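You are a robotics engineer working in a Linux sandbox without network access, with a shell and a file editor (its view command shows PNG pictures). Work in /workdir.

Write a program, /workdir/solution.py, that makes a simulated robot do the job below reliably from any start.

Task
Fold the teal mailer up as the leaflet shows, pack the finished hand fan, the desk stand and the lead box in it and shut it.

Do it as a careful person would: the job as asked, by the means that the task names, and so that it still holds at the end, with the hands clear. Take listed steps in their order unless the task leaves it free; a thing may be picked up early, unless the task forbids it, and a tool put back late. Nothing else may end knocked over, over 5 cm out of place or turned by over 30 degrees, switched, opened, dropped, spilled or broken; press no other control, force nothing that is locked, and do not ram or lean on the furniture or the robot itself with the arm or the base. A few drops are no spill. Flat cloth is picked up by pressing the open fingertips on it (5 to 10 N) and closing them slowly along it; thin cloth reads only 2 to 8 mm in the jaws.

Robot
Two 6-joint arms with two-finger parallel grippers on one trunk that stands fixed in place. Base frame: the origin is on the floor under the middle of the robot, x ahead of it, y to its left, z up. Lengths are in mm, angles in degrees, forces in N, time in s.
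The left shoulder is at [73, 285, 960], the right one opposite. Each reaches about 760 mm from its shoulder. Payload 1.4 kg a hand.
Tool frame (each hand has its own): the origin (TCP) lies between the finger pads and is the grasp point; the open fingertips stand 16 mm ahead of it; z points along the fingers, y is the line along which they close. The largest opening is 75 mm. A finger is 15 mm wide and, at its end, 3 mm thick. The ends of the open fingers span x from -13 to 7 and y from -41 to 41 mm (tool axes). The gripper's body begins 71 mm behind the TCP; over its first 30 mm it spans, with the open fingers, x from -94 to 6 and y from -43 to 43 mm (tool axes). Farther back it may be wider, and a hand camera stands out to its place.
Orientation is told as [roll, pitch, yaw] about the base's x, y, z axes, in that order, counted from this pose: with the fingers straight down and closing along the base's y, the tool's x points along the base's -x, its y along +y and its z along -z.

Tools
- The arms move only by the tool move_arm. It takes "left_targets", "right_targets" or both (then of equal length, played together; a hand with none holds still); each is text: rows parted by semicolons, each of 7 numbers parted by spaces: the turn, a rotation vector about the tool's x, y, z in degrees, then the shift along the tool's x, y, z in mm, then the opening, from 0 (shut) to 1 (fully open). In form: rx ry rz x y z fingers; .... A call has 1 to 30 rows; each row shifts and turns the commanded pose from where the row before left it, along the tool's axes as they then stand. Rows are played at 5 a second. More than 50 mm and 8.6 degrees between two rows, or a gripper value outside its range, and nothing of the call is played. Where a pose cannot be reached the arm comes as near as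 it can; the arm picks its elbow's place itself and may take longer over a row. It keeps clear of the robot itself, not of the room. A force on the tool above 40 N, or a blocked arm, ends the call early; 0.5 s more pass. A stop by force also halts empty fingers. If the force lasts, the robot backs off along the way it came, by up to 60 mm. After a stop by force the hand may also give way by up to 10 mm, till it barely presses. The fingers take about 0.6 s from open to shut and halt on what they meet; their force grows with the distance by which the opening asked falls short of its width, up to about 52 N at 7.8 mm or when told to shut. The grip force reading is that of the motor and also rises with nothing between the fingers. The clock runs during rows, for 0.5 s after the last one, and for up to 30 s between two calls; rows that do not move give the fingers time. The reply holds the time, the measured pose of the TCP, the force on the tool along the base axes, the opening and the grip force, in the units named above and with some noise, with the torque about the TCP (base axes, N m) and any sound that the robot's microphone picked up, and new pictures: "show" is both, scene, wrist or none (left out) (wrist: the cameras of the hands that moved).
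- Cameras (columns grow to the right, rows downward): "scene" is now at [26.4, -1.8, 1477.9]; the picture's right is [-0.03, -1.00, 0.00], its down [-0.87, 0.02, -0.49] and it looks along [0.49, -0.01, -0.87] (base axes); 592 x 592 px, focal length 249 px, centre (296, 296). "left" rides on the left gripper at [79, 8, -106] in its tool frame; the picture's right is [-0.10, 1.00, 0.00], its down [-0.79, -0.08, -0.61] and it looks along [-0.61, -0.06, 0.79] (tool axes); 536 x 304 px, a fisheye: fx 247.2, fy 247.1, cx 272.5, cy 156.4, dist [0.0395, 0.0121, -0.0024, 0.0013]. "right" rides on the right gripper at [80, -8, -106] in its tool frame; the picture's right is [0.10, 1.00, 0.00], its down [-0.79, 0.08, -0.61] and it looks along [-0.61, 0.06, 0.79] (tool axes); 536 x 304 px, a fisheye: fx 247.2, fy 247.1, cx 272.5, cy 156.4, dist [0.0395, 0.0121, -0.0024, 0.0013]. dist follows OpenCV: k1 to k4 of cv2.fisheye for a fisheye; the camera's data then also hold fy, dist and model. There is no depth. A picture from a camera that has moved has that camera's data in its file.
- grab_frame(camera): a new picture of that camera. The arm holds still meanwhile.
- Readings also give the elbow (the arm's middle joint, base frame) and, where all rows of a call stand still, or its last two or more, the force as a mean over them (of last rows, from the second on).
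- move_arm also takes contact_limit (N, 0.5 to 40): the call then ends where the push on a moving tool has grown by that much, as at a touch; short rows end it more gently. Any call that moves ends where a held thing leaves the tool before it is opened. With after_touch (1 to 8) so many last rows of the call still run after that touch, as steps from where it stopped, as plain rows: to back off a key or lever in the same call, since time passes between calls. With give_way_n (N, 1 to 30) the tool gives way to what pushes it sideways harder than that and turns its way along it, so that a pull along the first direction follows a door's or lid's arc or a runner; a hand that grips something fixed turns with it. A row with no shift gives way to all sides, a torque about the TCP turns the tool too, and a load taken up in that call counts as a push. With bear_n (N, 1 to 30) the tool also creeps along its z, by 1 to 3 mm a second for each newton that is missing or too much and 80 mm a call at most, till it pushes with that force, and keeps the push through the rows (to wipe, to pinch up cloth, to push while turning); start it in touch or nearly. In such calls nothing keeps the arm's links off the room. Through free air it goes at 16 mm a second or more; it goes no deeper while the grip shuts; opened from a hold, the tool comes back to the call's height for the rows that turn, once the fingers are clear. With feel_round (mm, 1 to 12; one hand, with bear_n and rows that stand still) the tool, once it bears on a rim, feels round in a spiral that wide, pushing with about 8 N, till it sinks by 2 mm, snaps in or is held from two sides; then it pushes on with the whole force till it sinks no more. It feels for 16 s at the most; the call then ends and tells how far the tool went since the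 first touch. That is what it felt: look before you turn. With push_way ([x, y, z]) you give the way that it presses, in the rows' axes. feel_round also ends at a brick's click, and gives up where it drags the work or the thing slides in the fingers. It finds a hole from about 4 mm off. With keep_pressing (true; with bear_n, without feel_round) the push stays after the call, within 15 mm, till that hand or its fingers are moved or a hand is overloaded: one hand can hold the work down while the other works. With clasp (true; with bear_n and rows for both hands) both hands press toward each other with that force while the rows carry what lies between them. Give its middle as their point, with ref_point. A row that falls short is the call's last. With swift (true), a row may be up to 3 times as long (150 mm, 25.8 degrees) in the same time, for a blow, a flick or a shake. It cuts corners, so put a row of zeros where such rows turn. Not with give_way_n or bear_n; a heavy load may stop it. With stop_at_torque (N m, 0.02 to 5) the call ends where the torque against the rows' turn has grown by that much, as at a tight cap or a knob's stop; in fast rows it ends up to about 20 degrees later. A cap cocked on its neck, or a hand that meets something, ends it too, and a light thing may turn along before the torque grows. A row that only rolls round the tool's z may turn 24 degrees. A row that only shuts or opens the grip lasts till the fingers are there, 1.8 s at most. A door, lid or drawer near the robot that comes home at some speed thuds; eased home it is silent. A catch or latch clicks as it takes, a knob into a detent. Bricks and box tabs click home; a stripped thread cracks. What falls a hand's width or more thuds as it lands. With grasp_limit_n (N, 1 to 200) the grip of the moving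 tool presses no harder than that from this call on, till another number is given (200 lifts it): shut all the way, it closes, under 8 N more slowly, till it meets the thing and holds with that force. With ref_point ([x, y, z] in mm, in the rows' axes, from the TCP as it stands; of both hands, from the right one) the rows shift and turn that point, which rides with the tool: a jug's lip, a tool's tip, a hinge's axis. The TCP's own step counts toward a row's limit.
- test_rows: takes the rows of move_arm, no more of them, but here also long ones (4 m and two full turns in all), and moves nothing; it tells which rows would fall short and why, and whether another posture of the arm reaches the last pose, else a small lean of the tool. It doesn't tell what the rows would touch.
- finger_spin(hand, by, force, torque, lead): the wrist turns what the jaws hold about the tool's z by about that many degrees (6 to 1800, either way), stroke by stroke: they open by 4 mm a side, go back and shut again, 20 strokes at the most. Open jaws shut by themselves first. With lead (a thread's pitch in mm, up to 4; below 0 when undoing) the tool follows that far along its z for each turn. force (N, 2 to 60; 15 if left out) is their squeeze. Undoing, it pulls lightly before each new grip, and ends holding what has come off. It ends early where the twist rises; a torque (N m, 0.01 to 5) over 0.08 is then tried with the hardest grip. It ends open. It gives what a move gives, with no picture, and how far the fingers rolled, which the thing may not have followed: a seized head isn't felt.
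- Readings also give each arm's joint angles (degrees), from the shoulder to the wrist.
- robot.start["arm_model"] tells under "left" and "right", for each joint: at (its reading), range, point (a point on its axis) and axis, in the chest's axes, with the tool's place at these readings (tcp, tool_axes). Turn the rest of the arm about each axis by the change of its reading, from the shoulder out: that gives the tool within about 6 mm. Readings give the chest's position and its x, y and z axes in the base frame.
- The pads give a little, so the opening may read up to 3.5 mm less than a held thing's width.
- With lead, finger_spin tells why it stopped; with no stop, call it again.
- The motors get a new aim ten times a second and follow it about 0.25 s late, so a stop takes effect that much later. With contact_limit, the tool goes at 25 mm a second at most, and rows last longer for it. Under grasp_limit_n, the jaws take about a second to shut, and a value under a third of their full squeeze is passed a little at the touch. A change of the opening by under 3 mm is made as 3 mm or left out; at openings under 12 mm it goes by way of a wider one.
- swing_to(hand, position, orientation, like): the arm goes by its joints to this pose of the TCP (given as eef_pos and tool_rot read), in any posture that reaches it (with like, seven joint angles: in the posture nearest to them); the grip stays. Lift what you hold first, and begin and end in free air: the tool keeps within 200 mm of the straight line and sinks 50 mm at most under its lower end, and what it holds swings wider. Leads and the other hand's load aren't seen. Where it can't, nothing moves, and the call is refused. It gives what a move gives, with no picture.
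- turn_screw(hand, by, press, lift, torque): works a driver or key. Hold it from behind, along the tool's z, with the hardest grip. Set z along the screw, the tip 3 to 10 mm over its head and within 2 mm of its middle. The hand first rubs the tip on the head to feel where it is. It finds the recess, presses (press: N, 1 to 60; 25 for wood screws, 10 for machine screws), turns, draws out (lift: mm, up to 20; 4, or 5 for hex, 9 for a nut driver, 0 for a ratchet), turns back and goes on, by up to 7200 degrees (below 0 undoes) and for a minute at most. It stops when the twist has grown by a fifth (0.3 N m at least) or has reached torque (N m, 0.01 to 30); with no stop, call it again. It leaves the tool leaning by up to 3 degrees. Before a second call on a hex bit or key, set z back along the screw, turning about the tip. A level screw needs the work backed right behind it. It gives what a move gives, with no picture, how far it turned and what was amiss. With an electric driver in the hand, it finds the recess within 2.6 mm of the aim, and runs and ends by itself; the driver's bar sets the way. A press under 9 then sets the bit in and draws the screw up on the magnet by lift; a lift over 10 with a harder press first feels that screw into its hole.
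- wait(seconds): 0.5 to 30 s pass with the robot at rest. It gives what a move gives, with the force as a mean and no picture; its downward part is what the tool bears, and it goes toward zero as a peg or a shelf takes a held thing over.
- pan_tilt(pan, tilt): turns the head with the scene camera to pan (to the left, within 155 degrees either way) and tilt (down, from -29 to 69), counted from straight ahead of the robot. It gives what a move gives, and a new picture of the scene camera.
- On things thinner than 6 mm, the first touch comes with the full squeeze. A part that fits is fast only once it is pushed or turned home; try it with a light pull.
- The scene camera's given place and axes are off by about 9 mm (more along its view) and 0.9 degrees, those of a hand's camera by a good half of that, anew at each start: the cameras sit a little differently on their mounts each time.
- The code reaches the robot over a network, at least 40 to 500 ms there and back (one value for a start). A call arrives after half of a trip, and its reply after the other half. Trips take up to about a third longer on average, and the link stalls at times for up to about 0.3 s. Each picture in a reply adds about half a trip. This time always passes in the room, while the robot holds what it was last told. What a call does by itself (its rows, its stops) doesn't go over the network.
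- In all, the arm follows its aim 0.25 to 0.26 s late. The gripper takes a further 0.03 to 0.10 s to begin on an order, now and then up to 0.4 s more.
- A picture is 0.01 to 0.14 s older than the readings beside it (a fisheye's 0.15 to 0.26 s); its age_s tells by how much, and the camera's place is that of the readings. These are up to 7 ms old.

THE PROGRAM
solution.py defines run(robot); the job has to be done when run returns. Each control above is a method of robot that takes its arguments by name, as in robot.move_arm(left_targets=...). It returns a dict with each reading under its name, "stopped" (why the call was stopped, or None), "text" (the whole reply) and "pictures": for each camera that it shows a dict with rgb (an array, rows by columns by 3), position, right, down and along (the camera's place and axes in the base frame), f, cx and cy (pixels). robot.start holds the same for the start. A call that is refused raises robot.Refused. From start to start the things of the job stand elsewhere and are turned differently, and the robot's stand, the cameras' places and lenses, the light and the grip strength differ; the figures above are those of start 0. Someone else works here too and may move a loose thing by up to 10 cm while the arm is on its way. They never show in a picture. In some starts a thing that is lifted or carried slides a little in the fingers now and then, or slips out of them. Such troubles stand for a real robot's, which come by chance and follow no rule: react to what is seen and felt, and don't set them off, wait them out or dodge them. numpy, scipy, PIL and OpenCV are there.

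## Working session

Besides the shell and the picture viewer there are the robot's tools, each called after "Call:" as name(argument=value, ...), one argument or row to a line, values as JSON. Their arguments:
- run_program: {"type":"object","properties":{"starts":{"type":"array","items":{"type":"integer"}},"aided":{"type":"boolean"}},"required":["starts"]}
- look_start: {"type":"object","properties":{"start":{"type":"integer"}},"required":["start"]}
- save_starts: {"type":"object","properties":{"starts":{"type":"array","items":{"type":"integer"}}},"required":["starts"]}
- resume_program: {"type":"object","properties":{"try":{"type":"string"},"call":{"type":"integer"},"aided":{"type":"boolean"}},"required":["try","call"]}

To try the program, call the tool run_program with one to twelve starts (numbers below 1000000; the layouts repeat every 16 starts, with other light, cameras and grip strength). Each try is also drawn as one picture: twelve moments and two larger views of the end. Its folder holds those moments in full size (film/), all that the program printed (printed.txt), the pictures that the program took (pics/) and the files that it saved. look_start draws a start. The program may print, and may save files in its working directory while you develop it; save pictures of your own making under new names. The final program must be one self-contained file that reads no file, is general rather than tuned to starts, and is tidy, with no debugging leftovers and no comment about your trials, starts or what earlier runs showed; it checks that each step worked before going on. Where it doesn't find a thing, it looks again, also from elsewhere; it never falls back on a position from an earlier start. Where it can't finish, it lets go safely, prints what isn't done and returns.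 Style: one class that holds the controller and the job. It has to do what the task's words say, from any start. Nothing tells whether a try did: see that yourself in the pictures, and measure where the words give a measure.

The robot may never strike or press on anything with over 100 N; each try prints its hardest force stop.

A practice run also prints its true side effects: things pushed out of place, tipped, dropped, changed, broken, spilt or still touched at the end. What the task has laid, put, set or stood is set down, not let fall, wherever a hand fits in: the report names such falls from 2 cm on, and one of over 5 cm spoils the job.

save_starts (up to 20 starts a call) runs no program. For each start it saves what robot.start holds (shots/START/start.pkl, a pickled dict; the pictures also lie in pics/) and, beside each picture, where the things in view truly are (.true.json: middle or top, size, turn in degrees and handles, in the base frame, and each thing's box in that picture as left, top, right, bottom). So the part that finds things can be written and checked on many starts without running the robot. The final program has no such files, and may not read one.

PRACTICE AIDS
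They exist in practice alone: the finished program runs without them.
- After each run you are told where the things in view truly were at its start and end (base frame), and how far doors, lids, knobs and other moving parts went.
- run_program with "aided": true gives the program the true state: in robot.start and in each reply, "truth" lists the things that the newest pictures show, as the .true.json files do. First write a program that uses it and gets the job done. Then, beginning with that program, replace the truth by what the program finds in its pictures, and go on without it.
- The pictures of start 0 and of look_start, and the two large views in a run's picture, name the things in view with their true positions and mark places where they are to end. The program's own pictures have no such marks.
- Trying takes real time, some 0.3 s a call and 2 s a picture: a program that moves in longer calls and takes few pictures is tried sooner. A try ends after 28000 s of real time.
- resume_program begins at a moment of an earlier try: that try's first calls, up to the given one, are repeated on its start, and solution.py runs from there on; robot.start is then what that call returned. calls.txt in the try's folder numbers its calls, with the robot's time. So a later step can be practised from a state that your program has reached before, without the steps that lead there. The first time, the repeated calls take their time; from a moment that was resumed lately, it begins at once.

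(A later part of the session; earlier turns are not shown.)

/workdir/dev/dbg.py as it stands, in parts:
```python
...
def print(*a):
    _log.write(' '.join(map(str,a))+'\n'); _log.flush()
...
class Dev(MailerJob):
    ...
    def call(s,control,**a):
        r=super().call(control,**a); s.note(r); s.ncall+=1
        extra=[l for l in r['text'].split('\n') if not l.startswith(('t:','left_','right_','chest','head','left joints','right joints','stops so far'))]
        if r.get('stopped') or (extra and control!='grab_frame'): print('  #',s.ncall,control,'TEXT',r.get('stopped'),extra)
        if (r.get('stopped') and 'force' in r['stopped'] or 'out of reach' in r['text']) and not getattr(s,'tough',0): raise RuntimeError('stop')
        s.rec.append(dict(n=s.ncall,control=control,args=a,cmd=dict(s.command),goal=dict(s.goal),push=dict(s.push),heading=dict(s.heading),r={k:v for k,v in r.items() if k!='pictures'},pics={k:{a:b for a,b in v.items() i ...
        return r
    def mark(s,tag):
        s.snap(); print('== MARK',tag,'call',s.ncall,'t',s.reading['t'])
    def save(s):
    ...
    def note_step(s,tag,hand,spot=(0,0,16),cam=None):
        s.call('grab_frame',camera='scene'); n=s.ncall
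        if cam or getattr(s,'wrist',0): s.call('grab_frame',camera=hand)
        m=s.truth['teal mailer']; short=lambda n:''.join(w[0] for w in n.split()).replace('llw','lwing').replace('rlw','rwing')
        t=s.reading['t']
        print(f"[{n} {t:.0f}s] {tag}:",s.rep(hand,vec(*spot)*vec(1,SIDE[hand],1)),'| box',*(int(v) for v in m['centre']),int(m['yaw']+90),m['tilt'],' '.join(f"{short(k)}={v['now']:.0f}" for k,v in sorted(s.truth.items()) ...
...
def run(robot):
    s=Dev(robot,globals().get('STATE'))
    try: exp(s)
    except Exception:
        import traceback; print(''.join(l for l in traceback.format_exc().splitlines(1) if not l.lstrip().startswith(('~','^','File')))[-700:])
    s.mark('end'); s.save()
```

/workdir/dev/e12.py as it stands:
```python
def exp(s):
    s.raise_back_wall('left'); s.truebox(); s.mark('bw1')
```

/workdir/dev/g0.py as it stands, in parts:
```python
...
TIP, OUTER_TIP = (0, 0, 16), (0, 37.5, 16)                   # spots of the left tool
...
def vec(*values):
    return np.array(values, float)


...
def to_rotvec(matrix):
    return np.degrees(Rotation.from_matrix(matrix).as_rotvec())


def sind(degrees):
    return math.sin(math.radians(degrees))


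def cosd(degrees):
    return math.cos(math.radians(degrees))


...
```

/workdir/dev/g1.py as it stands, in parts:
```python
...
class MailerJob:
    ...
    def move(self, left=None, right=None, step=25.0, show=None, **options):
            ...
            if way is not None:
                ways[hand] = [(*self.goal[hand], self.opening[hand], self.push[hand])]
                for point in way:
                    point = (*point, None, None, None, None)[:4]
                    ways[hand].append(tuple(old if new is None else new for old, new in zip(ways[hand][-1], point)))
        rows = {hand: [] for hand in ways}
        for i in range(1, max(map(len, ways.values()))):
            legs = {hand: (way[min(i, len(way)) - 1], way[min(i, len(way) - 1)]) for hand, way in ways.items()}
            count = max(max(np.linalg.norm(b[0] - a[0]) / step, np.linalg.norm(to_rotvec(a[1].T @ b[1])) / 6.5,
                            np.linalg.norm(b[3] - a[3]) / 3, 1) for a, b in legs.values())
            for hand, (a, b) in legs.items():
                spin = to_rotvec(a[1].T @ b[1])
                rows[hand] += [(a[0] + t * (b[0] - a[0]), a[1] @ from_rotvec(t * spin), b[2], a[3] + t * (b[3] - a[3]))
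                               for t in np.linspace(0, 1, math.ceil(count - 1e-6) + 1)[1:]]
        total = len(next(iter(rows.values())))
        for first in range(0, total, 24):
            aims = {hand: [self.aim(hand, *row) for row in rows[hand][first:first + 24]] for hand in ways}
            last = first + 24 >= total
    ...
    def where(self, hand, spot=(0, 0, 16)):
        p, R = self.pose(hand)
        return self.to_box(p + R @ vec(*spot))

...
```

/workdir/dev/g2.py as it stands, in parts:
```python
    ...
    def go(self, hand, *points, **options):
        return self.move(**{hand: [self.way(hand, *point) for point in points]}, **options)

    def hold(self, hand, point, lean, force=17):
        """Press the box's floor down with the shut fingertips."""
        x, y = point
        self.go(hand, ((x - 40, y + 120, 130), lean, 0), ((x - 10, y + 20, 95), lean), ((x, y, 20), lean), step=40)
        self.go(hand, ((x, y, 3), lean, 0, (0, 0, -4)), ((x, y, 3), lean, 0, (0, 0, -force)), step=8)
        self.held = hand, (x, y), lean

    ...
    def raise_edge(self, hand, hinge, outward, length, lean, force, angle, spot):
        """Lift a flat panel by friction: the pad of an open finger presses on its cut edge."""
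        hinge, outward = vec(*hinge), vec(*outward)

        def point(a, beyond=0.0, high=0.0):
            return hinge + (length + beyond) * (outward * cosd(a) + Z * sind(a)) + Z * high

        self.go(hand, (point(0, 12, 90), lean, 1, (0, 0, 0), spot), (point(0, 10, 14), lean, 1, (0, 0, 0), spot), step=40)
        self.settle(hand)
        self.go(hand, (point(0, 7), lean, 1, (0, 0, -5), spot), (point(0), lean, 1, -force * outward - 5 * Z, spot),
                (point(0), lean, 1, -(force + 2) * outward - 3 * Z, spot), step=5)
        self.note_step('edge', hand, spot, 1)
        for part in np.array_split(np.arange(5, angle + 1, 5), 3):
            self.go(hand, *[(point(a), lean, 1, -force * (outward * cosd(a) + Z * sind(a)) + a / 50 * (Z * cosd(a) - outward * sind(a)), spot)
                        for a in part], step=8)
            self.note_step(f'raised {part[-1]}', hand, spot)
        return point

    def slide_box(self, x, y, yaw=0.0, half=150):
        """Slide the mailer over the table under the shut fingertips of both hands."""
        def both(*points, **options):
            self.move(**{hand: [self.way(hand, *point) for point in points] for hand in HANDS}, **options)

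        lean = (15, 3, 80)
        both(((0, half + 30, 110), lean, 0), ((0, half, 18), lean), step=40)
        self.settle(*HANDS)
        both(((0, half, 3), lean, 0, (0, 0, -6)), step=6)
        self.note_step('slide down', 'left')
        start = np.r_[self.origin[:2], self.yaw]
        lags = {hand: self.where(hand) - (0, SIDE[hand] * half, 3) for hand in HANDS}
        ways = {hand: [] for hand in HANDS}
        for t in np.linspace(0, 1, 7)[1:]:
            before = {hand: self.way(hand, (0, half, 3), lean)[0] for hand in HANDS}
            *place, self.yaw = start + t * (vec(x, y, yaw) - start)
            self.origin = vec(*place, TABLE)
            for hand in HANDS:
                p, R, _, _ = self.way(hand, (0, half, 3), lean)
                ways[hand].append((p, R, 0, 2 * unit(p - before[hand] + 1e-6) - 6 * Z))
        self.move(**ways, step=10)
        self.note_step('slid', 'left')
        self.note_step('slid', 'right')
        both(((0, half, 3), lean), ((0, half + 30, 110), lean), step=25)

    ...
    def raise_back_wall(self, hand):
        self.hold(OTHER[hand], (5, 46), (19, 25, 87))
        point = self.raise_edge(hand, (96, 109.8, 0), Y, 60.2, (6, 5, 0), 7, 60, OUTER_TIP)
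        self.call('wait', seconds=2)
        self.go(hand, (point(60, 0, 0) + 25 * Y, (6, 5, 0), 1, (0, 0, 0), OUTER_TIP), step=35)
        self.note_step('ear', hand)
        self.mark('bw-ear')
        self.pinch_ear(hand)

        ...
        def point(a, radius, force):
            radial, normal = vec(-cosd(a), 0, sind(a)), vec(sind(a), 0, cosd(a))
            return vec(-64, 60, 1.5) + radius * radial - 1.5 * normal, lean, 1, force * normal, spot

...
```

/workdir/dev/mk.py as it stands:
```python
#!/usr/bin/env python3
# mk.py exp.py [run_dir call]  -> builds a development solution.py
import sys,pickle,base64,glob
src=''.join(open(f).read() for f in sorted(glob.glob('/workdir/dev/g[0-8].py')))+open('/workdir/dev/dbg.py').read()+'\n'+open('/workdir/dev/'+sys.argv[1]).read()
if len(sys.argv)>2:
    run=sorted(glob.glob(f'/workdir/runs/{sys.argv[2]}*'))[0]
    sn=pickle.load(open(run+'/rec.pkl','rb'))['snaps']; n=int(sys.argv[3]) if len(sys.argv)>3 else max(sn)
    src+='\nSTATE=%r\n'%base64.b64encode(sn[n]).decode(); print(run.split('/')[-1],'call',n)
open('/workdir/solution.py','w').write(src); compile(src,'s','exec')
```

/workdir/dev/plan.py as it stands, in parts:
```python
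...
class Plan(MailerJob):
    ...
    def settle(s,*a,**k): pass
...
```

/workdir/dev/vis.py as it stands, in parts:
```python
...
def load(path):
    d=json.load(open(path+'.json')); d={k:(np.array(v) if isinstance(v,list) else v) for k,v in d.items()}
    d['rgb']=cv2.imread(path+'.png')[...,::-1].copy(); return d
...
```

```bash
cd /workdir && python3 - <<'E'
s=open('dev/g1.py').read()
s=s.replace('''            count = max(max(np.linalg.norm(b[0] - a[0]) / step, np.linalg.norm(to_rotvec(a[1].T @ b[1])) / 6.5,
                            np.linalg.norm(b[3] - a[3]) / 3, 1) for a, b in legs.values())''','''            count = max(max(np.linalg.norm(b[0] - a[0] + 2 * (b[3] - a[3])) / step,
                            np.linalg.norm(to_rotvec(a[1].T @ b[1])) / 6.5, 1) for a, b in legs.values())''')
open('dev/g1.py','w').write(s)
s=open('dev/g2.py').read()
s=s.replace('''(point(0), lean, 1, -(force + 2) * outward - 3 * Z, spot), step=5)''','''(point(0), lean, 1, -(force + 2) * outward - 3 * Z, spot), step=3.5)''')
s=s.replace("(point(0, 10, 14), lean","(point(0, 9, 12), lean").replace("(0, 0, -force)), step=8)","(0, 0, -force)), step=6)").replace("(0, 0, -6)), step=6)","(0, 0, -6)), step=5)")
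open('dev/g2.py','w').write(s)
s=open('dev/dbg.py').read()
l=[x for x in s.split('\n') if "raise RuntimeError('stop')" in x][0]
s=s.replace(l+'\n','').replace("        return r\n    def mark",l+"\n        return r\n    def mark")
s=s.replace("print('  #',s.ncall,control,'TEXT',r.get('stopped'),extra)","print('  #',s.ncall,control,extra or r.get('stopped'))")
s=s.replace("import traceback; print(''.join(l for l in traceback.format_exc().splitlines(1) if not l.lstrip().startswith(('~','^','File')))[-700:])","import traceback,sys; e=sys.exc_info(); print('EXC',repr(e[1]),[f'{f.name}:{f.lineno}' for f in traceback.extract_tb(e[2])])")
open('dev/dbg.py','w').write(s)
E
python3 dev/mk.py e12.py 017 34
```

```text
017_start0 call 34
```

Call:
resume_program(
  try="017_start0",
  call=34,
  aided=true,
)

```text
start 0: the program ran to its end; ended at 98 s after 38 calls; force stops 0; side effects: fan box is still touched; picture: runs/019_start0/film.png
truly, at the start (base frame, mm): teal mailer middle [402.0, -107.0, 741.0], turned -88.0 degrees; finished hand fan middle [641.0, 224.0, 762.0], turned 95.0 degrees; teal mailer inside top [406.0, -107.0, 743.0], turned -88.0 degrees; desk stand middle [478.0, -407.0, 753.0], turned -51.0 degrees; lead box middle [575.0, -397.0, 751.0], turned 175.0 degrees; teal mailer left front ear middle [303.0, 29.0, 741.0], turned to -0.0 degrees (shut 90.0, open 0.0); teal mailer front wall middle [306.0, -109.0, 741.0], turned to 0.0 degrees (shut 90.0, open 0.0); teal mailer left outer wall middle [398.0, 39.0, 741.0], turned to 0.0 degrees (shut 90.0, open 0.0); teal mailer left wall top middle [397.0, 75.0, 741.0], turned to 0.0 degrees (shut 90.0, open 0.0); teal mailer left inner wall middle [396.0, 110.0, 741.0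], turned to 0.0 degrees (shut 90.0, open 0.0); teal mailer left back ear middle [493.0, 35.0, 741.0], turned to 0.0 degrees (shut 90.0, open 0.0); folded orange t-shirt middle [510.0, -624.0, 769.0], turned -89.0 degrees; teal mailer right front ear middle [311.0, -248.0, 741.0], turned to -0.0 degrees (shut 90.0, open 0.0); folded orange t-shirt middle [516.0, -632.0, 749.0], turned -91.0 degrees; teal mailer back wall middle [499.0, -104.0, 741.0], turned to -0.0 degrees (shut 90.0, open 0.0); teal mailer right outer wall middle [406.0, -253.0, 741.0], turned to 0.0 degrees (shut 90.0, open 0.0)
truly, at the end (base frame, mm): teal mailer middle [393.0, -56.0, 741.0], turned -89.0 degrees; finished hand fan middle [641.0, 224.0, 762.0], turned 95.0 degrees; teal mailer inside top [397.0, -56.0, 743.0], turned -89.0 degrees; desk stand middle [478.0, -407.0, 753.0], turned -51.0 degrees; lead box middle [575.0, -397.0, 751.0], turned 175.0 degrees; teal mailer left outer wall middle [390.0, 90.0, 742.0], turned to 0.0 degrees (shut 90.0, open 0.0); teal mailer left wall top middle [389.0, 126.0, 742.0], turned to 0.6 degrees (shut 90.0, open 0.0); teal mailer right outer wall middle [397.0, -202.0, 742.0], turned to 0.1 degrees (shut 90.0, open 0.0); teal mailer front wall middle [297.0, -58.0, 742.0], turned to 0.0 degrees (shut 90.0, open 0.0); teal mailer left inner wall middle [388.0, 161.0, 742.0], turned to -0.0 degrees (shut 90.0, open 0.0); teal mailer back wall middle [490.0, -54.0, 741.0], turned to 0.0 degrees (shut 90.0, open 0.0); teal mailer left back ear middle [485.0, 85.0, 742.0], turned to 0.3 degrees (shut 90.0, open 0.0); teal mailer right front ear middle [301.0, -197.0, 742.0], turned to 0.0 degrees (shut 90.0, open 0.0); teal mailer right wall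 top middle [398.0, -238.0, 742.0], turned to 0.4 degrees (shut 90.0, open 0.0); teal mailer right back ear middle [492.0, -192.0, 742.0], turned to 0.0 degrees (shut 90.0, open 0.0); teal mailer left front ear middle [295.0, 81.0, 742.0], turned to 0.0 degrees (shut 90.0, open 0.0)
truly, parts that move: teal mailer left front ear turns from 90 (shut) to 0 (open) degrees: -0 at the start, -0 to -0 on the way, 0 at the end; teal mailer front wall turns from 90 (shut) to 0 (open) degrees: 0 at the start, 0 to 0 on the way, 0 at the end; teal mailer left outer wall turns from 90 (shut) to 0 (open) degrees: 0 at the start, 0 to 0 on the way, 0 at the end; teal mailer left wall top turns from 90 (shut) to 0 (open) degrees: 0 at the start, 0 to 0.6 on the way, 0.6 at the end; teal mailer left inner wall turns from 90 (shut) to 0 (open) degrees: 0 at the start, 0 to 0 on the way, -0 at the end; teal mailer left back ear turns from 90 (shut) to 0 (open) degrees: 0 at the start, 0 to 0.3 on the way, 0.3 at the end; teal mailer right front ear turns from 90 (shut) to 0 (open) degrees: -0 at the start, -0 to -0 on the way, 0 at the end; teal mailer back wall turns from 90 (shut) to 0 (open) degrees: -0 at the start, -0 to -0 on the way, 0 at the end
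```

```bash
cd /workdir && cat runs/019*/log.txt | cut -c1-220
```

```text
[42 68s] edge: l [ 97.1 166.8   4.1] e=[ 1.1 -3.2  4.1] r=0.7 F=[-4.3 10.   2.4] o=75.0 | box 393 -56 741 1 0 
[45 70s] raised 20: l [ 86.7 135.3  17.4] e=[ -9.3 -31.   -3.2] r=4.0 F=[ 0.1  0.4 -0.8] o=74.6 | box 393 -56 741 1 0 
[47 72s] raised 40: l [ 93.4 126.9  33.2] e=[ -2.6 -29.1  -5.5] r=4.5 F=[-4.2  1.7 -0.4] o=74.6 | box 393 -56 741 1 0 
[49 74s] raised 60: l [ 90.8 119.8  41.1] e=[ -5.2 -20.1 -11. ] r=3.1 F=[-3.7  3.1 -0.2] o=74.6 | box 393 -56 741 1 0 
[52 78s] ear: l [ 94.8 126.1  51.4] e=[-1.1 -1.5 -4.6] r=1.5 F=[ 3.7 -0.9 -0.2] o=74.6 | box 393 -56 741 1 0 
== MARK bw-ear call 52 t 78.1
[57 83s] beside: l [104.6 172.3   6.7] e=[ 0.6  0.3 -1.3] r=0.2 F=[-3.4  0.6  0.9] o=74.6 | box 393 -56 741 1 0 
[60 86s] pinch: l [107.6 121.5  24.5] e=[ 3.6 -2.   1. ] r=1.0 F=[-4.6  0.8  0.5] o=0.0 | box 393 -56 741 1 0 
[63 88s] bw 20: l [ 85.6 117.8  37.4] e=[-8.4 -5.7  1.5] r=2.9 F=[ 2.4 -0.5 -1.3] o=0.0 | box 393 -56 741 1 0 
[65 90s] bw 40: l [ 65.6 115.7  39.6] e=[-14.9  -7.9  -4.5] r=4.2 F=[ 2.1 -0.7 -1.2] o=0.0 | box 393 -56 741 1 0 
[67 92s] bw 60: l [ 46.4 114.2  37.2] e=[-17.1  -9.3  -8. ] r=4.3 F=[ 2.2  0.  -1.6] o=0.0 | box 393 -56 741 1 0 
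[69 96s] held: l [ 47.2 113.6  38.9] e=[-16.4 -10.   -6.3] r=4.2 F=[ 2.3 -0.7 -1.3] o=0.0 | box 393 -56 741 1 0 
[72 98s] let go: l [ 19.5 157.   84. ] e=[ 1.4 -3.6  0.6] r=0.6 F=[ 0.8 -0.5 -0.8] o=44.5 | box 393 -56 741 1 0 
== MARK bw1 call 72 t 97.6
== MARK end call 72 t 97.6
```

```bash
cd /workdir && ls runs/019_start0/pics | grep png | tr '\n' ' '; python3 - <<'E'
import cv2,glob,numpy as np
fs=sorted(glob.glob('/workdir/runs/019_start0/pics/*_left.png'))
print(fs)
im=cv2.rotate(cv2.imread(fs[0]),cv2.ROTATE_180); a=cv2.resize(im,None,fx=1.3,fy=1.3,interpolation=cv2.INTER_CUBIC)
b=cv2.resize(im[100:200,130:230],None,fx=3.95,fy=3.95,interpolation=cv2.INTER_CUBIC)
cv2.imwrite('/workdir/view/a.png',(255*(np.hstack([a[:395],b[:395]])/255.)**.7).astype(np.uint8))
E
```

```text
045_scene.png 055_scene.png 056_left.png 058_scene.png 060_scene.png 062_scene.png 065_scene.png 070_scene.png 071_left.png 073_scene.png 074_left.png 076_scene.png 078_scene.png 080_scene.png 082_scene.png 083_left.png 085_scene.png ['/workdir/runs/019_start0/pics/056_left.png', '/workdir/runs/019_start0/pics/071_left.png', '/workdir/runs/019_start0/pics/074_left.png', '/workdir/runs/019_start0/pics/083_left.png']
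```

View /workdir/view/a.png

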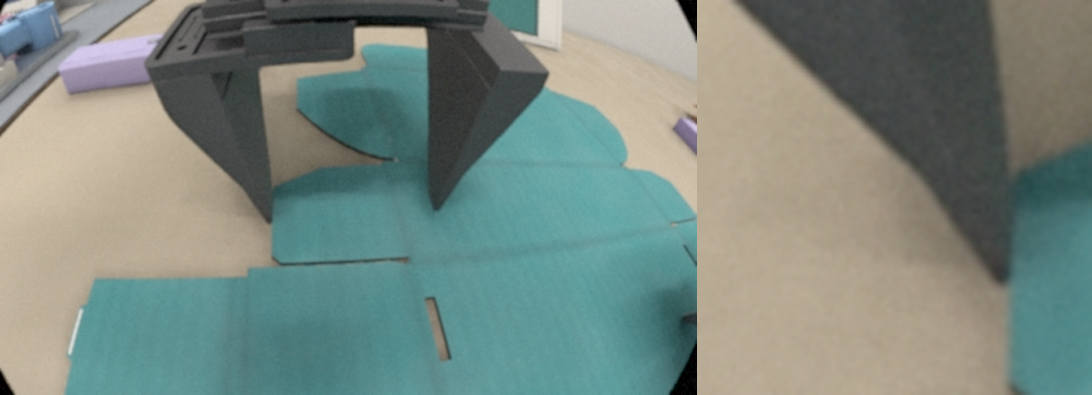

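```bash
cd /workdir && cat > dev/e13.py <<'E'
def exp(s):
    h='left'; spot=OUTER_TIP
    s.hold('right',(5,46),(19,25,87)); s.mark('hold')
    def ang(n):
        s.call('grab_frame',camera=h); return s.truth[n]['now']
    first=1
    for lean,F,n,x in (((6,0,0),5,'left back ear',92),((6,0,0),8,'left back ear',92),((15,0,0),5,'left back ear',92),((15,0,0),8,'left back ear',92),((25,0,0),6,'left back ear',92),((6,-6,0),6,'left back ear',92),((15,10,0),6,'left back ear',92)):
        P=lambda y,z,f=(0,0,0):((x,y,z),lean,1,f,spot)
        if first: s.go(h,P(182,90),step=40); first=0
        s.go(h,P(180,25),P(179,12),step=20); s.settle(h)
        s.go(h,P(177,0,(0,0,-4)),P(170,0,(0,-F,-3)),step=3.5)
        out=[f'{ang(n):.1f} {s.where(h,spot)[1:]} F{vec(*s.reading[h+"_wrist_force"])[1:]}']
        for z in (0,3,6,10):
            s.go(h,P(170,z,(0,-F,0)),step=3); out.append(f'{ang(n):.1f} {s.where(h,spot)[1:]} F{vec(*s.reading[h+"_wrist_force"])[1:]}')
        print(s.ncall,lean,F,' | '.join(out))
        s.go(h,P(180,20),step=20)
        if ang(n)>1.5:
            s.go(h,((x,160,25),lean,1,(0,0,0),spot),((x,160,0),lean,1,(0,0,-4),spot),step=5); s.call('wait',seconds=2); s.go(h,((x,160,25),lean,1,(0,0,0),spot)); print('  flat',ang(n))
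E
python3 dev/mk.py e13.py 017 34
```

```text
017_start0 call 34
```

Call:
resume_program(
  try="017_start0",
  call=34,
  aided=true,
)

```text
start 0: the program ran to its end; ended at 128 s after 80 calls; force stops 0; side effects: fan box is still touched; picture: runs/020_start0/film.png
truly, at the start (base frame, mm): teal mailer middle [402.0, -107.0, 741.0], turned -88.0 degrees; finished hand fan middle [641.0, 224.0, 762.0], turned 95.0 degrees; teal mailer inside top [406.0, -107.0, 743.0], turned -88.0 degrees; desk stand middle [478.0, -407.0, 753.0], turned -51.0 degrees; lead box middle [575.0, -397.0, 751.0], turned 175.0 degrees; teal mailer left front ear middle [303.0, 29.0, 741.0], turned to -0.0 degrees (shut 90.0, open 0.0); teal mailer front wall middle [306.0, -109.0, 741.0], turned to 0.0 degrees (shut 90.0, open 0.0); teal mailer left outer wall middle [398.0, 39.0, 741.0], turned to 0.0 degrees (shut 90.0, open 0.0); teal mailer left wall top middle [397.0, 75.0, 741.0], turned to 0.0 degrees (shut 90.0, open 0.0); teal mailer left inner wall middle [396.0, 110.0, 741.0], turned to 0.0 degrees (shut 90.0, open 0.0); teal mailer left back ear middle [493.0, 35.0, 741.0], turned to 0.0 degrees (shut 90.0, open 0.0); folded orange t-shirt middle [510.0, -624.0, 769.0], turned -89.0 degrees; teal mailer right front ear middle [311.0, -248.0, 741.0], turned to -0.0 degrees (shut 90.0, open 0.0); folded orange t-shirt middle [516.0, -632.0, 749.0], turned -91.0 degrees; teal mailer back wall middle [499.0, -104.0, 741.0], turned to -0.0 degrees (shut 90.0, open 0.0); teal mailer right outer wall middle [406.0, -253.0, 741.0], turned to 0.0 degrees (shut 90.0, open 0.0)
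truly, at the end (base frame, mm): teal mailer middle [394.0, -56.0, 741.0], turned -89.0 degrees; finished hand fan middle [641.0, 224.0, 762.0], turned 95.0 degrees; teal mailer inside top [398.0, -56.0, 743.0], turned -89.0 degrees; desk stand middle [478.0, -407.0, 753.0], turned -51.0 degrees; lead box middle [575.0, -397.0, 751.0], turned 175.0 degrees; teal mailer left back ear middle [486.0, 85.0, 742.0], turned to 0.6 degrees (shut 90.0, open 0.0); teal mailer left outer wall middle [390.0, 90.0, 741.0], turned to 0.0 degrees (shut 90.0, open 0.0); teal mailer left wall top middle [389.0, 126.0, 742.0], turned to 0.5 degrees (shut 90.0, open 0.0); teal mailer right outer wall middle [397.0, -202.0, 742.0], turned to 0.1 degrees (shut 90.0, open 0.0); teal mailer front wall middle [297.0, -58.0, 742.0], turned to 0.0 degrees (shut 90.0, open 0.0); teal mailer left inner wall middle [389.0, 161.0, 742.0], turned to -0.0 degrees (shut 90.0, open 0.0); teal mailer back wall middle [490.0, -54.0, 741.0], turned to 0.0 degrees (shut 90.0, open 0.0); teal mailer left lid wing middle [583.0, 75.0, 742.0], turned to 0.0 degrees (shut 90.0, open 0.0); teal mailer right front ear middle [302.0, -197.0, 742.0], turned to 0.0 degrees (shut 90.0, open 0.0); teal mailer right wall top middle [398.0, -238.0, 742.0], turned to 0.4 degrees (shut 90.0, open 0.0); teal mailer right back ear middle [492.0, -193.0, 742.0], turned to 0.0 degrees (shut 90.0, open 0.0)
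truly, parts that move: teal mailer left front ear turns from 90 (shut) to 0 (open) degrees: -0 at the start, -0 to -0 on the way, 0 at the end; teal mailer front wall turns from 90 (shut) to 0 (open) degrees: 0 at the start, 0 to 0 on the way, 0 at the end; teal mailer left outer wall turns from 90 (shut) to 0 (open) degrees: 0 at the start, 0 to 0 on the way, 0 at the end; teal mailer left wall top turns from 90 (shut) to 0 (open) degrees: 0 at the start, 0 to 0.6 on the way, 0.5 at the end; teal mailer left inner wall turns from 90 (shut) to 0 (open) degrees: 0 at the start, 0 to 0 on the way, -0 at the end; teal mailer left back ear turns from 90 (shut) to 0 (open) degrees: 0 at the start, 0 to 5.8 on the way, 0.6 at the end; teal mailer right front ear turns from 90 (shut) to 0 (open) degrees: -0 at the start, -0 to -0 on the way, 0 at the end; teal mailer back wall turns from 90 (shut) to 0 (open) degrees: -0 at the start, -0 to -0 on the way, 0 at the end
```

```bash
cd /workdir && cat runs/020*/log.txt | cut -c1-260
```

```text
== MARK hold call 36 t 58.3
51 (6, 0, 0) 5 0.0 [170.5   3.2] F[6.1 5.4] | 0.0 [166.7   3.5] F[4.5 1.1] | 0.0 [166.5   3.7] F[ 3.6 -0.4] | 0.1 [166.3   4.1] F[ 4.1 -1.1] | 0.3 [166.3   4.3] F[ 4.1 -1.1]
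64 (6, 0, 0) 8 1.2 [166.    3.6] F[7.8 5. ] | 2.6 [165.4   3.7] F[7.6 2.3] | 2.7 [165.5   3.8] F[6.4 0.1] | 2.8 [165.4   4. ] F[7.2 0.2] | 3.0 [165.3   4.5] F[ 6.8 -1.3]
80 (15, 0, 0) 5 0.9 [168.6   3.8] F[4.9 2.7] | 0.9 [168.3   4. ] F[4.5 0.6] | 1.0 [168.1   4.3] F[ 5.1 -1.4] | 2.1 [167.7   5.6] F[ 4.4 -1.9] | 5.8 [167.9   9.4] F[ 4.3 -1.7]
96 (15, 0, 0) 8 -0.0 [167.3   3.6] F[8.3 4.4] | -0.0 [166.9   3.8] F[9.4 1.8] | 0.0 [166.7   4.3] F[ 7.6 -0.7] | 0.1 [166.6   4.5] F[ 8.5 -1.7] | 0.3 [166.6   4.8] F[ 7.4 -1.9]
112 (25, 0, 0) 6 0.7 [168.8   3.7] F[6.8 6.1] | 0.7 [168.3   4. ] F[7.8 1.9] | 1.1 [168.3   4.5] F[ 6.  -0.7] | 2.7 [168.2   6.3] F[ 5.6 -0.9] | 4.1 [168.3   8.1] F[ 4.7 -1.8]
EXC Failed('the left hand cannot reach [493.  83. 785.]') ['run:674', 'exp:688', 'go:496', 'move:240', 'aim:249', 'joints_for:203']
== MARK end call 114 t 127.3
```

```bash
cd /workdir && cat > dev/e13.py <<'E'
def exp(s):
    h='left'; spot=OUTER_TIP
    def ang(n):
        s.call('grab_frame',camera=h); return s.truth[n]['now']
    first=1; n='left back ear'; x=88
    for lean,F,step in (((15,3,0),5,3),((15,3,0),8,3),((15,3,0),5,8),((15,3,0),8,8),((25,3,0),5,4),((25,3,0),8,8),((6,3,0),5,3),((6,3,0),8,3),((35,3,0),6,5),((20,15,0),6,5)):
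        P=lambda y,z,f=(0,0,0):((x,y,z),lean,1,f,spot)
        if first: s.go(h,P(182,90),step=40); first=0
        s.go(h,P(180,25),P(179,12),step=20)
        s.go(h,P(177,0,(0,0,-4)),P(170,0,(0,-F,-3)),step=3.5)
        out=[f'{ang(n):.1f} {s.where(h,spot)[1:]} F{vec(*s.reading[h+"_wrist_force"])[1:]}']
        s.go(h,P(170,3,(0,-F,1)),P(167,20,(0,-F,1)),step=step); out.append(f'{ang(n):.1f} {s.where(h,spot)[1:]} F{vec(*s.reading[h+"_wrist_force"])[1:]}')
        print(s.ncall,lean,F,step,' | '.join(out))
        s.go(h,P(185,30),((x,160,35),lean,1,(0,0,0),spot),((x,160,12),lean,1,(0,0,0),spot),step=20)
        s.go(h,((x,160,0),lean,1,(0,0,-4),spot),(((x,160,0),lean)+(1,(0,0,-4),spot)),step=4); s.call('wait',seconds=1.5); s.go(h,((x,160,20),lean,1,(0,0,0),spot))
E
python3 dev/mk.py e13.py 020 36
```

```text
020_start0 call 36
```

Call:
resume_program(
  try="020_start0",
  call=36,
  aided=true,
)

```text
start 0: the program ran to its end; ended at 181 s after 75 calls; force stops 1, the hardest at 40 N; side effects: none; picture: runs/021_start0/film.png
truly, at the start (base frame, mm): teal mailer middle [402.0, -107.0, 741.0], turned -88.0 degrees; finished hand fan middle [641.0, 224.0, 762.0], turned 95.0 degrees; teal mailer inside top [406.0, -107.0, 743.0], turned -88.0 degrees; desk stand middle [478.0, -407.0, 753.0], turned -51.0 degrees; lead box middle [575.0, -397.0, 751.0], turned 175.0 degrees; teal mailer left front ear middle [303.0, 29.0, 741.0], turned to -0.0 degrees (shut 90.0, open 0.0); teal mailer front wall middle [306.0, -109.0, 741.0], turned to 0.0 degrees (shut 90.0, open 0.0); teal mailer left outer wall middle [398.0, 39.0, 741.0], turned to 0.0 degrees (shut 90.0, open 0.0); teal mailer left wall top middle [397.0, 75.0, 741.0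], turned to 0.0 degrees (shut 90.0, open 0.0); teal mailer left inner wall middle [396.0, 110.0, 741.0], turned to 0.0 degrees (shut 90.0, open 0.0); teal mailer left back ear middle [493.0, 35.0, 741.0], turned to 0.0 degrees (shut 90.0, open 0.0); folded orange t-shirt middle [510.0, -624.0, 769.0], turned -89.0 degrees; teal mailer right front ear middle [311.0, -248.0, 741.0], turned to -0.0 degrees (shut 90.0, open 0.0); folded orange t-shirt middle [516.0, -632.0, 749.0], turned -91.0 degrees; teal mailer back wall middle [499.0, -104.0, 741.0], turned to -0.0 degrees (shut 90.0, open 0.0); teal mailer right outer wall middle [406.0, -253.0, 741.0], turned to 0.0 degrees (shut 90.0, open 0.0)
truly, at the end (base frame, mm): teal mailer middle [395.0, -56.0, 741.0], turned -89.0 degrees; finished hand fan middle [641.0, 224.0, 762.0], turned 95.0 degrees; teal mailer inside top [399.0, -56.0, 743.0], turned -89.0 degrees; desk stand middle [478.0, -407.0, 753.0], turned -51.0 degrees; lead box middle [575.0, -397.0, 751.0], turned 175.0 degrees; teal mailer left back ear middle [487.0, 84.0, 749.0], turned to 14.6 degrees (shut 90.0, open 0.0); teal mailer left outer wall middle [391.0, 90.0, 742.0], turned to 0.0 degrees (shut 90.0, open 0.0); teal mailer right outer wall middle [399.0, -202.0, 742.0], turned to 0.1 degrees (shut 90.0, open 0.0); teal mailer left wall top middle [390.0, 125.0, 742.0], turned to 0.5 degrees (shut 90.0, open 0.0); teal mailer front wall middle [299.0, -59.0, 742.0], turned to 0.0 degrees (shut 90.0, open 0.0); teal mailer back wall middle [492.0, -54.0, 742.0], turned to 0.0 degrees (shut 90.0, open 0.0); teal mailer left lid wing middle [584.0, 75.0, 742.0], turned to 0.0 degrees (shut 90.0, open 0.0); teal mailer left inner wall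 middle [389.0, 161.0, 742.0], turned to -0.0 degrees (shut 90.0, open 0.0); teal mailer right front ear middle [303.0, -197.0, 742.0], turned to 0.0 degrees (shut 90.0, open 0.0); teal mailer right back ear middle [494.0, -192.0, 742.0], turned to 0.0 degrees (shut 90.0, open 0.0); teal mailer right wall top middle [400.0, -238.0, 742.0], turned to 0.4 degrees (shut 90.0, open 0.0)
truly, parts that move: teal mailer left front ear turns from 90 (shut) to 0 (open) degrees: -0 at the start, -0 to -0 on the way, 0 at the end; teal mailer front wall turns from 90 (shut) to 0 (open) degrees: 0 at the start, 0 to 0 on the way, 0 at the end; teal mailer left outer wall turns from 90 (shut) to 0 (open) degrees: 0 at the start, 0 to 0 on the way, 0 at the end; teal mailer left wall top turns from 90 (shut) to 0 (open) degrees: 0 at the start, 0 to 0.6 on the way, 0.5 at the end; teal mailer left inner wall turns from 90 (shut) to 0 (open) degrees: 0 at the start, 0 to 0 on the way, -0 at the end; teal mailer left back ear turns from 90 (shut) to 0 (open) degrees: 0 at the start, -0.1 to 56.7 on the way, 14.6 at the end; teal mailer right front ear turns from 90 (shut) to 0 (open) degrees: -0 at the start, -0 to -0 on the way, 0 at the end; teal mailer back wall turns from 90 (shut) to 0 (open) degrees: -0 at the start, -0 to -0 on the way, 0 at the end
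```

```bash
cd /workdir; cat runs/021*/log.txt | cut -c1-260
```

```text
42 (15, 3, 0) 5 3 -0.0 [168.8   3.7] F[6.3 3.8] | 16.1 [165.9  20.5] F[ 4.8 -1. ]
51 (15, 3, 0) 8 3 0.4 [167.8   3.7] F[8.8 3.9] | 23.6 [162.9  26.8] F[ 7.2 -0.6]
60 (15, 3, 0) 5 8 4.7 [167.9   3.4] F[6.1 2.2] | 25.2 [162.4  24.8] F[ 4.8 -1.5]
69 (15, 3, 0) 8 8 5.1 [166.9   3.7] F[8.3 3.4] | 39.8 [158.9  29.7] F[5.3 0.6]
78 (25, 3, 0) 5 4 9.3 [165.7   3.7] F[5.5 2.9] | 39.1 [151.1  26.2] F[ 1.4 -2. ]
87 (25, 3, 0) 8 8 8.7 [165.   4.] F[8.1 3.8] | 56.7 [138.6  33.7] F[ 1.8 -1.7]
96 (6, 3, 0) 5 3 10.0 [166.5   3.4] F[5.1 1.5] | 34.1 [157.7  27.2] F[2.6 0. ]
105 (6, 3, 0) 8 3 9.3 [165.7   3.4] F[9.3 0.4] | 53.2 [144.1  35.2] F[3.4 1.3]
  # 111 move_arm ['stopped in row 12 (right hand): the force on the tool passed its limit at 40 N (the readings are from after the stop); the commanded pose is now the measured one']
EXC RuntimeError('stop') ['run:674', 'exp:688', 'go:496', 'move:242', 'play:274', 'call:647']
== MARK end call 111 t 180.8
```

```bash
cd /workdir && python3 - <<'E'
exec(open('dev/sim.py').read())
R=pickle.load(open(f'runs/021_start0/rec.pkl','rb'))['rec']
for r in R[::5]+R[-3:]:
    if 'right_eef_pos' in r['r']: print(r['n'],r['r']['t'],r['r']['right_eef_pos'],r['r']['right_wrist_force'],r['cmd']['right'][0],r['r']['right_tool_rot'])
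print(R[-1]['r']['text'])
E
```

```text
37 61.6 [386.4, -106.7, 751.4] [-5.8, -2.0, 26.4] [ 322.2 -143.   699.7] [-24.4, -19.2, 93.5]
47 77.7 [386.8, -106.7, 751.6] [-8.1, -1.1, 26.3] [ 322.2 -143.   699.7] [-24.8, -19.0, 93.5]
52 86.2 [387.1, -106.7, 751.7] [-6.2, -2.2, 26.7] [ 322.2 -143.   699.7] [-25.0, -18.9, 93.5]
57 95.5 [387.3, -106.7, 751.8] [-6.7, -2.5, 26.2] [ 322.2 -143.   699.7] [-25.1, -18.8, 93.5]
62 101.4 [387.5, -106.6, 751.8] [-5.8, -2.1, 25.2] [ 322.2 -143.   699.7] [-25.2, -18.8, 93.6]
72 117.4 [387.8, -106.5, 752.1] [-6.4, -2.4, 25.7] [ 322.2 -143.   699.7] [-25.3, -18.8, 93.5]
77 125.2 [387.9, -106.5, 752.2] [-6.6, -2.1, 27.0] [ 322.2 -143.   699.7] [-25.4, -18.8, 93.5]
82 132.4 [388.0, -106.4, 752.3] [-7.0, -2.5, 27.1] [ 322.2 -143.   699.7] [-25.5, -18.8, 93.5]
92 147.7 [388.4, -106.4, 752.5] [-6.2, -1.9, 26.9] [ 322.2 -143.   699.7] [-25.6, -18.8, 93.5]
97 155.7 [388.7, -106.4, 752.3] [-6.0, -2.5, 25.7] [ 322.2 -143.   699.7] [-25.6, -18.8, 93.5]
102 165.3 [388.9, -106.4, 752.4] [-8.0, -2.5, 26.1] [ 322.2 -143.   699.7] [-25.7, -18.8, 93.5]
107 172.3 [389.1, -106.3, 752.5] [-5.6, -1.3, 24.6] [ 322.2 -143.   699.7] [-25.8, -18.8, 93.5]
109 175.6 [389.2, -106.3, 752.5] [-6.3, -2.7, 26.9] [ 322.2 -143.   699.7] [-25.8, -18.8, 93.5]
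110 177.4 [389.2, -106.2, 752.5] [-6.5, -2.1, 24.7] [ 322.2 -143.   699.7] [-25.8, -18.8, 93.5]
111 180.8 [395.0, -104.2, 757.9] [0.3, 0.1, -0.2] [ 322.2 -143.   699.7] [-27.5, -19.1, 93.8]
t: 180.8
left_eef_pos: [479.8, 87.0, 775.1]
left_tool_rot: [-34.7, 1.7, 2.0]
left_wrist_force: [-0.9, -0.3, -0.5]
left_moment: [-0.01, 0.01, 0.02]
left_opening: 74.6
left_grasp_force: 0.0
left_joint angles: [14.1, 57.8, 0.0, 73.7, 39.3, 56.3, 19.5]
left_elbow: [296.2, 240.9, 1100.9]
right_eef_pos: [395.0, -104.2, 757.9]
right_tool_rot: [-27.5, -19.1, 93.8]
right_wrist_force: [0.3, 0.1, -0.2]
right_moment: [-0.04, -0.04, 0.0]
right_opening: 0.0
right_grasp_force: 0.0
right_joint angles: [35.4, 29.2, 0.0, 133.9, -16.1, 89.7, -53.6]
right_elbow: [180.9, -214.0, 1190.0]
left joints allow a turn about the tool's z of: [140.0, -100.0]
chest position: [0.0, 0.1, 960.1]
chest axes: [[1.0, 0.0, 0.0], [0.0, 1.0, 0.0], [0.0, 0.0, 1.0]]
head pan, tilt: [0.0, 57.9]
stops so far: 1, the hardest at 40 N
stopped in row 12 (right hand): the force on the tool passed its limit at 40 N (the readings are from after the stop); the commanded pose is now the measured one
```

```bash
cd /workdir
python3 - <<'E'
s=open('dev/g2.py').read()
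a=s.index('        self.go(hand, (point(0, 7)'); b=s.index('        return point\n')
s=s[:a]+'''        self.go(hand, (point(0, 7), lean, 1, (0, 0, -4), spot), (point(0), lean, 1, -force * outward - 3 * Z, spot), step=3.5)
        self.note_step('edge', hand, spot)
        for part in np.array_split(np.arange(5, angle + 1, 5), 2):
            self.go(hand, *[(point(a), lean, 1, -force * (outward * cosd(a) + Z * sind(a)) + (1 + a / 50) * (Z * cosd(a) - outward * sind(a)), spot)
                        for a in part], step=4)
            self.note_step(f'raised {part[-1]}', hand, spot)
'''+s[b:]
s=s.replace("(96, 109.8, 0), Y, 60.2, (6, 5, 0), 7, 60","(90, 109.8, 0), Y, 60.2, (17, 6, 0), 5.5, 55").replace("(point(60, 0, 0) + 25 * Y, (6, 5, 0), 1","(point(50, 0, 0) + 30 * Y, (17, 6, 0), 1").replace('force=17','force=11')
s=s.replace("        self.settle(hand)\n        self.go(hand, (point(0, 7)","        self.go(hand, (point(0, 7)")
open('dev/g2.py','w').write(s)
E
python3 dev/mk.py e12.py 017 34
```

```text
017_start0 call 34
```

Call:
resume_program(
  try="017_start0",
  call=34,
  aided=true,
)

```text
start 0: the program ran to its end; ended at 94 s after 31 calls; force stops 0; side effects: fan box is still touched; picture: runs/022_start0/film.png
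truly, at the start (base frame, mm): teal mailer middle [402.0, -107.0, 741.0], turned -88.0 degrees; finished hand fan middle [641.0, 224.0, 762.0], turned 95.0 degrees; teal mailer inside top [406.0, -107.0, 743.0], turned -88.0 degrees; desk stand middle [478.0, -407.0, 753.0], turned -51.0 degrees; lead box middle [575.0, -397.0, 751.0], turned 175.0 degrees; teal mailer left front ear middle [303.0, 29.0, 741.0], turned to -0.0 degrees (shut 90.0, open 0.0); teal mailer front wall middle [306.0, -109.0, 741.0], turned to 0.0 degrees (shut 90.0, open 0.0); teal mailer left outer wall middle [398.0, 39.0, 741.0], turned to 0.0 degrees (shut 90.0, open 0.0); teal mailer left wall top middle [397.0, 75.0, 741.0], turned to 0.0 degrees (shut 90.0, open 0.0); teal mailer left inner wall middle [396.0, 110.0, 741.0], turned to 0.0 degrees (shut 90.0, open 0.0); teal mailer left back ear middle [493.0, 35.0, 741.0], turned to 0.0 degrees (shut 90.0, open 0.0); folded orange t-shirt middle [510.0, -624.0, 769.0], turned -89.0 degrees; teal mailer right front ear middle [311.0, -248.0, 741.0], turned to -0.0 degrees (shut 90.0, open 0.0); folded orange t-shirt middle [516.0, -632.0, 749.0], turned -91.0 degrees; teal mailer back wall middle [499.0, -104.0, 741.0], turned to -0.0 degrees (shut 90.0, open 0.0); teal mailer right outer wall middle [406.0, -253.0, 741.0], turned to 0.0 degrees (shut 90.0, open 0.0)
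truly, at the end (base frame, mm): teal mailer middle [395.0, -57.0, 741.0], turned -89.0 degrees; finished hand fan middle [641.0, 224.0, 762.0], turned 95.0 degrees; teal mailer inside top [399.0, -57.0, 743.0], turned -89.0 degrees; desk stand middle [478.0, -407.0, 753.0], turned -51.0 degrees; lead box middle [575.0, -397.0, 751.0], turned 175.0 degrees; teal mailer left outer wall middle [394.0, 89.0, 741.0], turned to 0.0 degrees (shut 90.0, open 0.0); teal mailer left wall top middle [393.0, 125.0, 742.0], turned to 0.6 degrees (shut 90.0, open 0.0); teal mailer right outer wall middle [397.0, -203.0, 742.0], turned to 0.1 degrees (shut 90.0, open 0.0); teal mailer front wall middle [299.0, -58.0, 742.0], turned to 0.0 degrees (shut 90.0, open 0.0); teal mailer left inner wall middle [393.0, 160.0, 742.0], turned to -0.0 degrees (shut 90.0, open 0.0); teal mailer left back ear middle [481.0, 78.0, 768.0], turned to 32.4 degrees (shut 90.0, open 0.0); teal mailer back wall middle [489.0, -56.0, 754.0], turned to 22.1 degrees (shut 90.0, open 0.0); teal mailer right front ear middle [301.0, -196.0, 742.0], turned to 0.0 degrees (shut 90.0, open 0.0); teal mailer right back ear middle [489.0, -194.0, 753.0], turned to 0.0 degrees (shut 90.0, open 0.0); teal mailer right wall top middle [397.0, -239.0, 742.0], turned to 0.4 degrees (shut 90.0, open 0.0); teal mailer left front ear middle [299.0, 81.0, 742.0], turned to 0.0 degrees (shut 90.0, open 0.0)
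truly, parts that move: teal mailer left front ear turns from 90 (shut) to 0 (open) degrees: -0 at the start, -0 to -0 on the way, 0 at the end; teal mailer front wall turns from 90 (shut) to 0 (open) degrees: 0 at the start, 0 to 0 on the way, 0 at the end; teal mailer left outer wall turns from 90 (shut) to 0 (open) degrees: 0 at the start, 0 to 0.1 on the way, 0 at the end; teal mailer left wall top turns from 90 (shut) to 0 (open) degrees: 0 at the start, 0 to 0.6 on the way, 0.6 at the end; teal mailer left inner wall turns from 90 (shut) to 0 (open) degrees: 0 at the start, 0 to 0 on the way, -0 at the end; teal mailer left back ear turns from 90 (shut) to 0 (open) degrees: 0 at the start, 0 to 59 on the way, 32.4 at the end; teal mailer right front ear turns from 90 (shut) to 0 (open) degrees: -0 at the start, -0 to -0 on the way, 0 at the end; teal mailer back wall turns from 90 (shut) to 0 (open) degrees: -0 at the start, -0 to 50.6 on the way, 22.1 at the end
```

```bash
cd /workdir; cat runs/022*/log.txt | cut -c1-260
```

```text
[39 65s] edge: l [ 88.7 169.3   3.9] e=[-1.3 -0.7  3.9] r=0.9 F=[-4.2  7.1  3.1] o=75.0 | box 393 -56 741 1 0 
[41 69s] raised 30: l [ 89.3 164.6  25.7] e=[-0.7  2.7 -4.4] r=0.9 F=[ 0.8  5.8 -0.1] o=75.0 | box 393 -56 741 1 0 lbe=21
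[43 72s] raised 55: l [ 89.4 154.   43.2] e=[-0.6  9.7 -6.1] r=2.1 F=[-2.3  7.   2.2] o=75.0 | box 393 -56 741 1 0 lbe=44
[46 76s] ear: l [ 89.8 141.3  53. ] e=[ 0.4 -1.3 -4.1] r=1.2 F=[ 4.1 -0.8 -0.3] o=74.6 | box 393 -56 741 1 0 lbe=21
== MARK bw-ear call 46 t 75.7
[50 79s] beside: l [103.9 171.1   8.4] e=[-0.1 -0.9  0.4] r=0.2 F=[-0.3 -0.2  0.4] o=74.6 | box 393 -56 741 1 0 lbe=21
[53 82s] pinch: l [107.6 126.8  31.1] e=[3.6 3.2 7.6] r=1.2 F=[-3.1  5.3  4.1] o=2.1 | box 395 -57 741 0 0 lbe=56
[56 84s] bw 20: l [ 92.1 127.5  41.3] e=[-2.   3.9  5.4] r=1.6 F=[3.6 3.7 2.8] o=2.1 | box 395 -57 741 0 0 bw=19 lbe=57
[58 86s] bw 40: l [ 75.3 127.8  46.3] e=[-5.2  4.2  2.2] r=2.6 F=[1.2 4.7 3.5] o=2.1 | box 395 -57 741 0 0 bw=38 lbe=58
[60 88s] bw 60: l [ 63.8 128.   47.1] e=[0.3 4.4 1.9] r=0.8 F=[ 4.8  2.1 -1.2] o=2.1 | box 395 -57 741 1 0 bw=50 lbe=59
[62 92s] held: l [ 63.6 128.   47.2] e=[0.1 4.4 1.9] r=0.9 F=[3.6 3.3 0.4] o=2.1 | box 395 -57 741 1 0 bw=51 lbe=59
[65 94s] let go: l [ 20.3 156.4  85.6] e=[ 2.2 -4.3  2.2] r=0.8 F=[ 1.5 -1.3 -0.2] o=44.9 | box 395 -57 741 1 0 bw=22 lbe=32
== MARK bw1 call 65 t 93.7
== MARK end call 65 t 93.7
```

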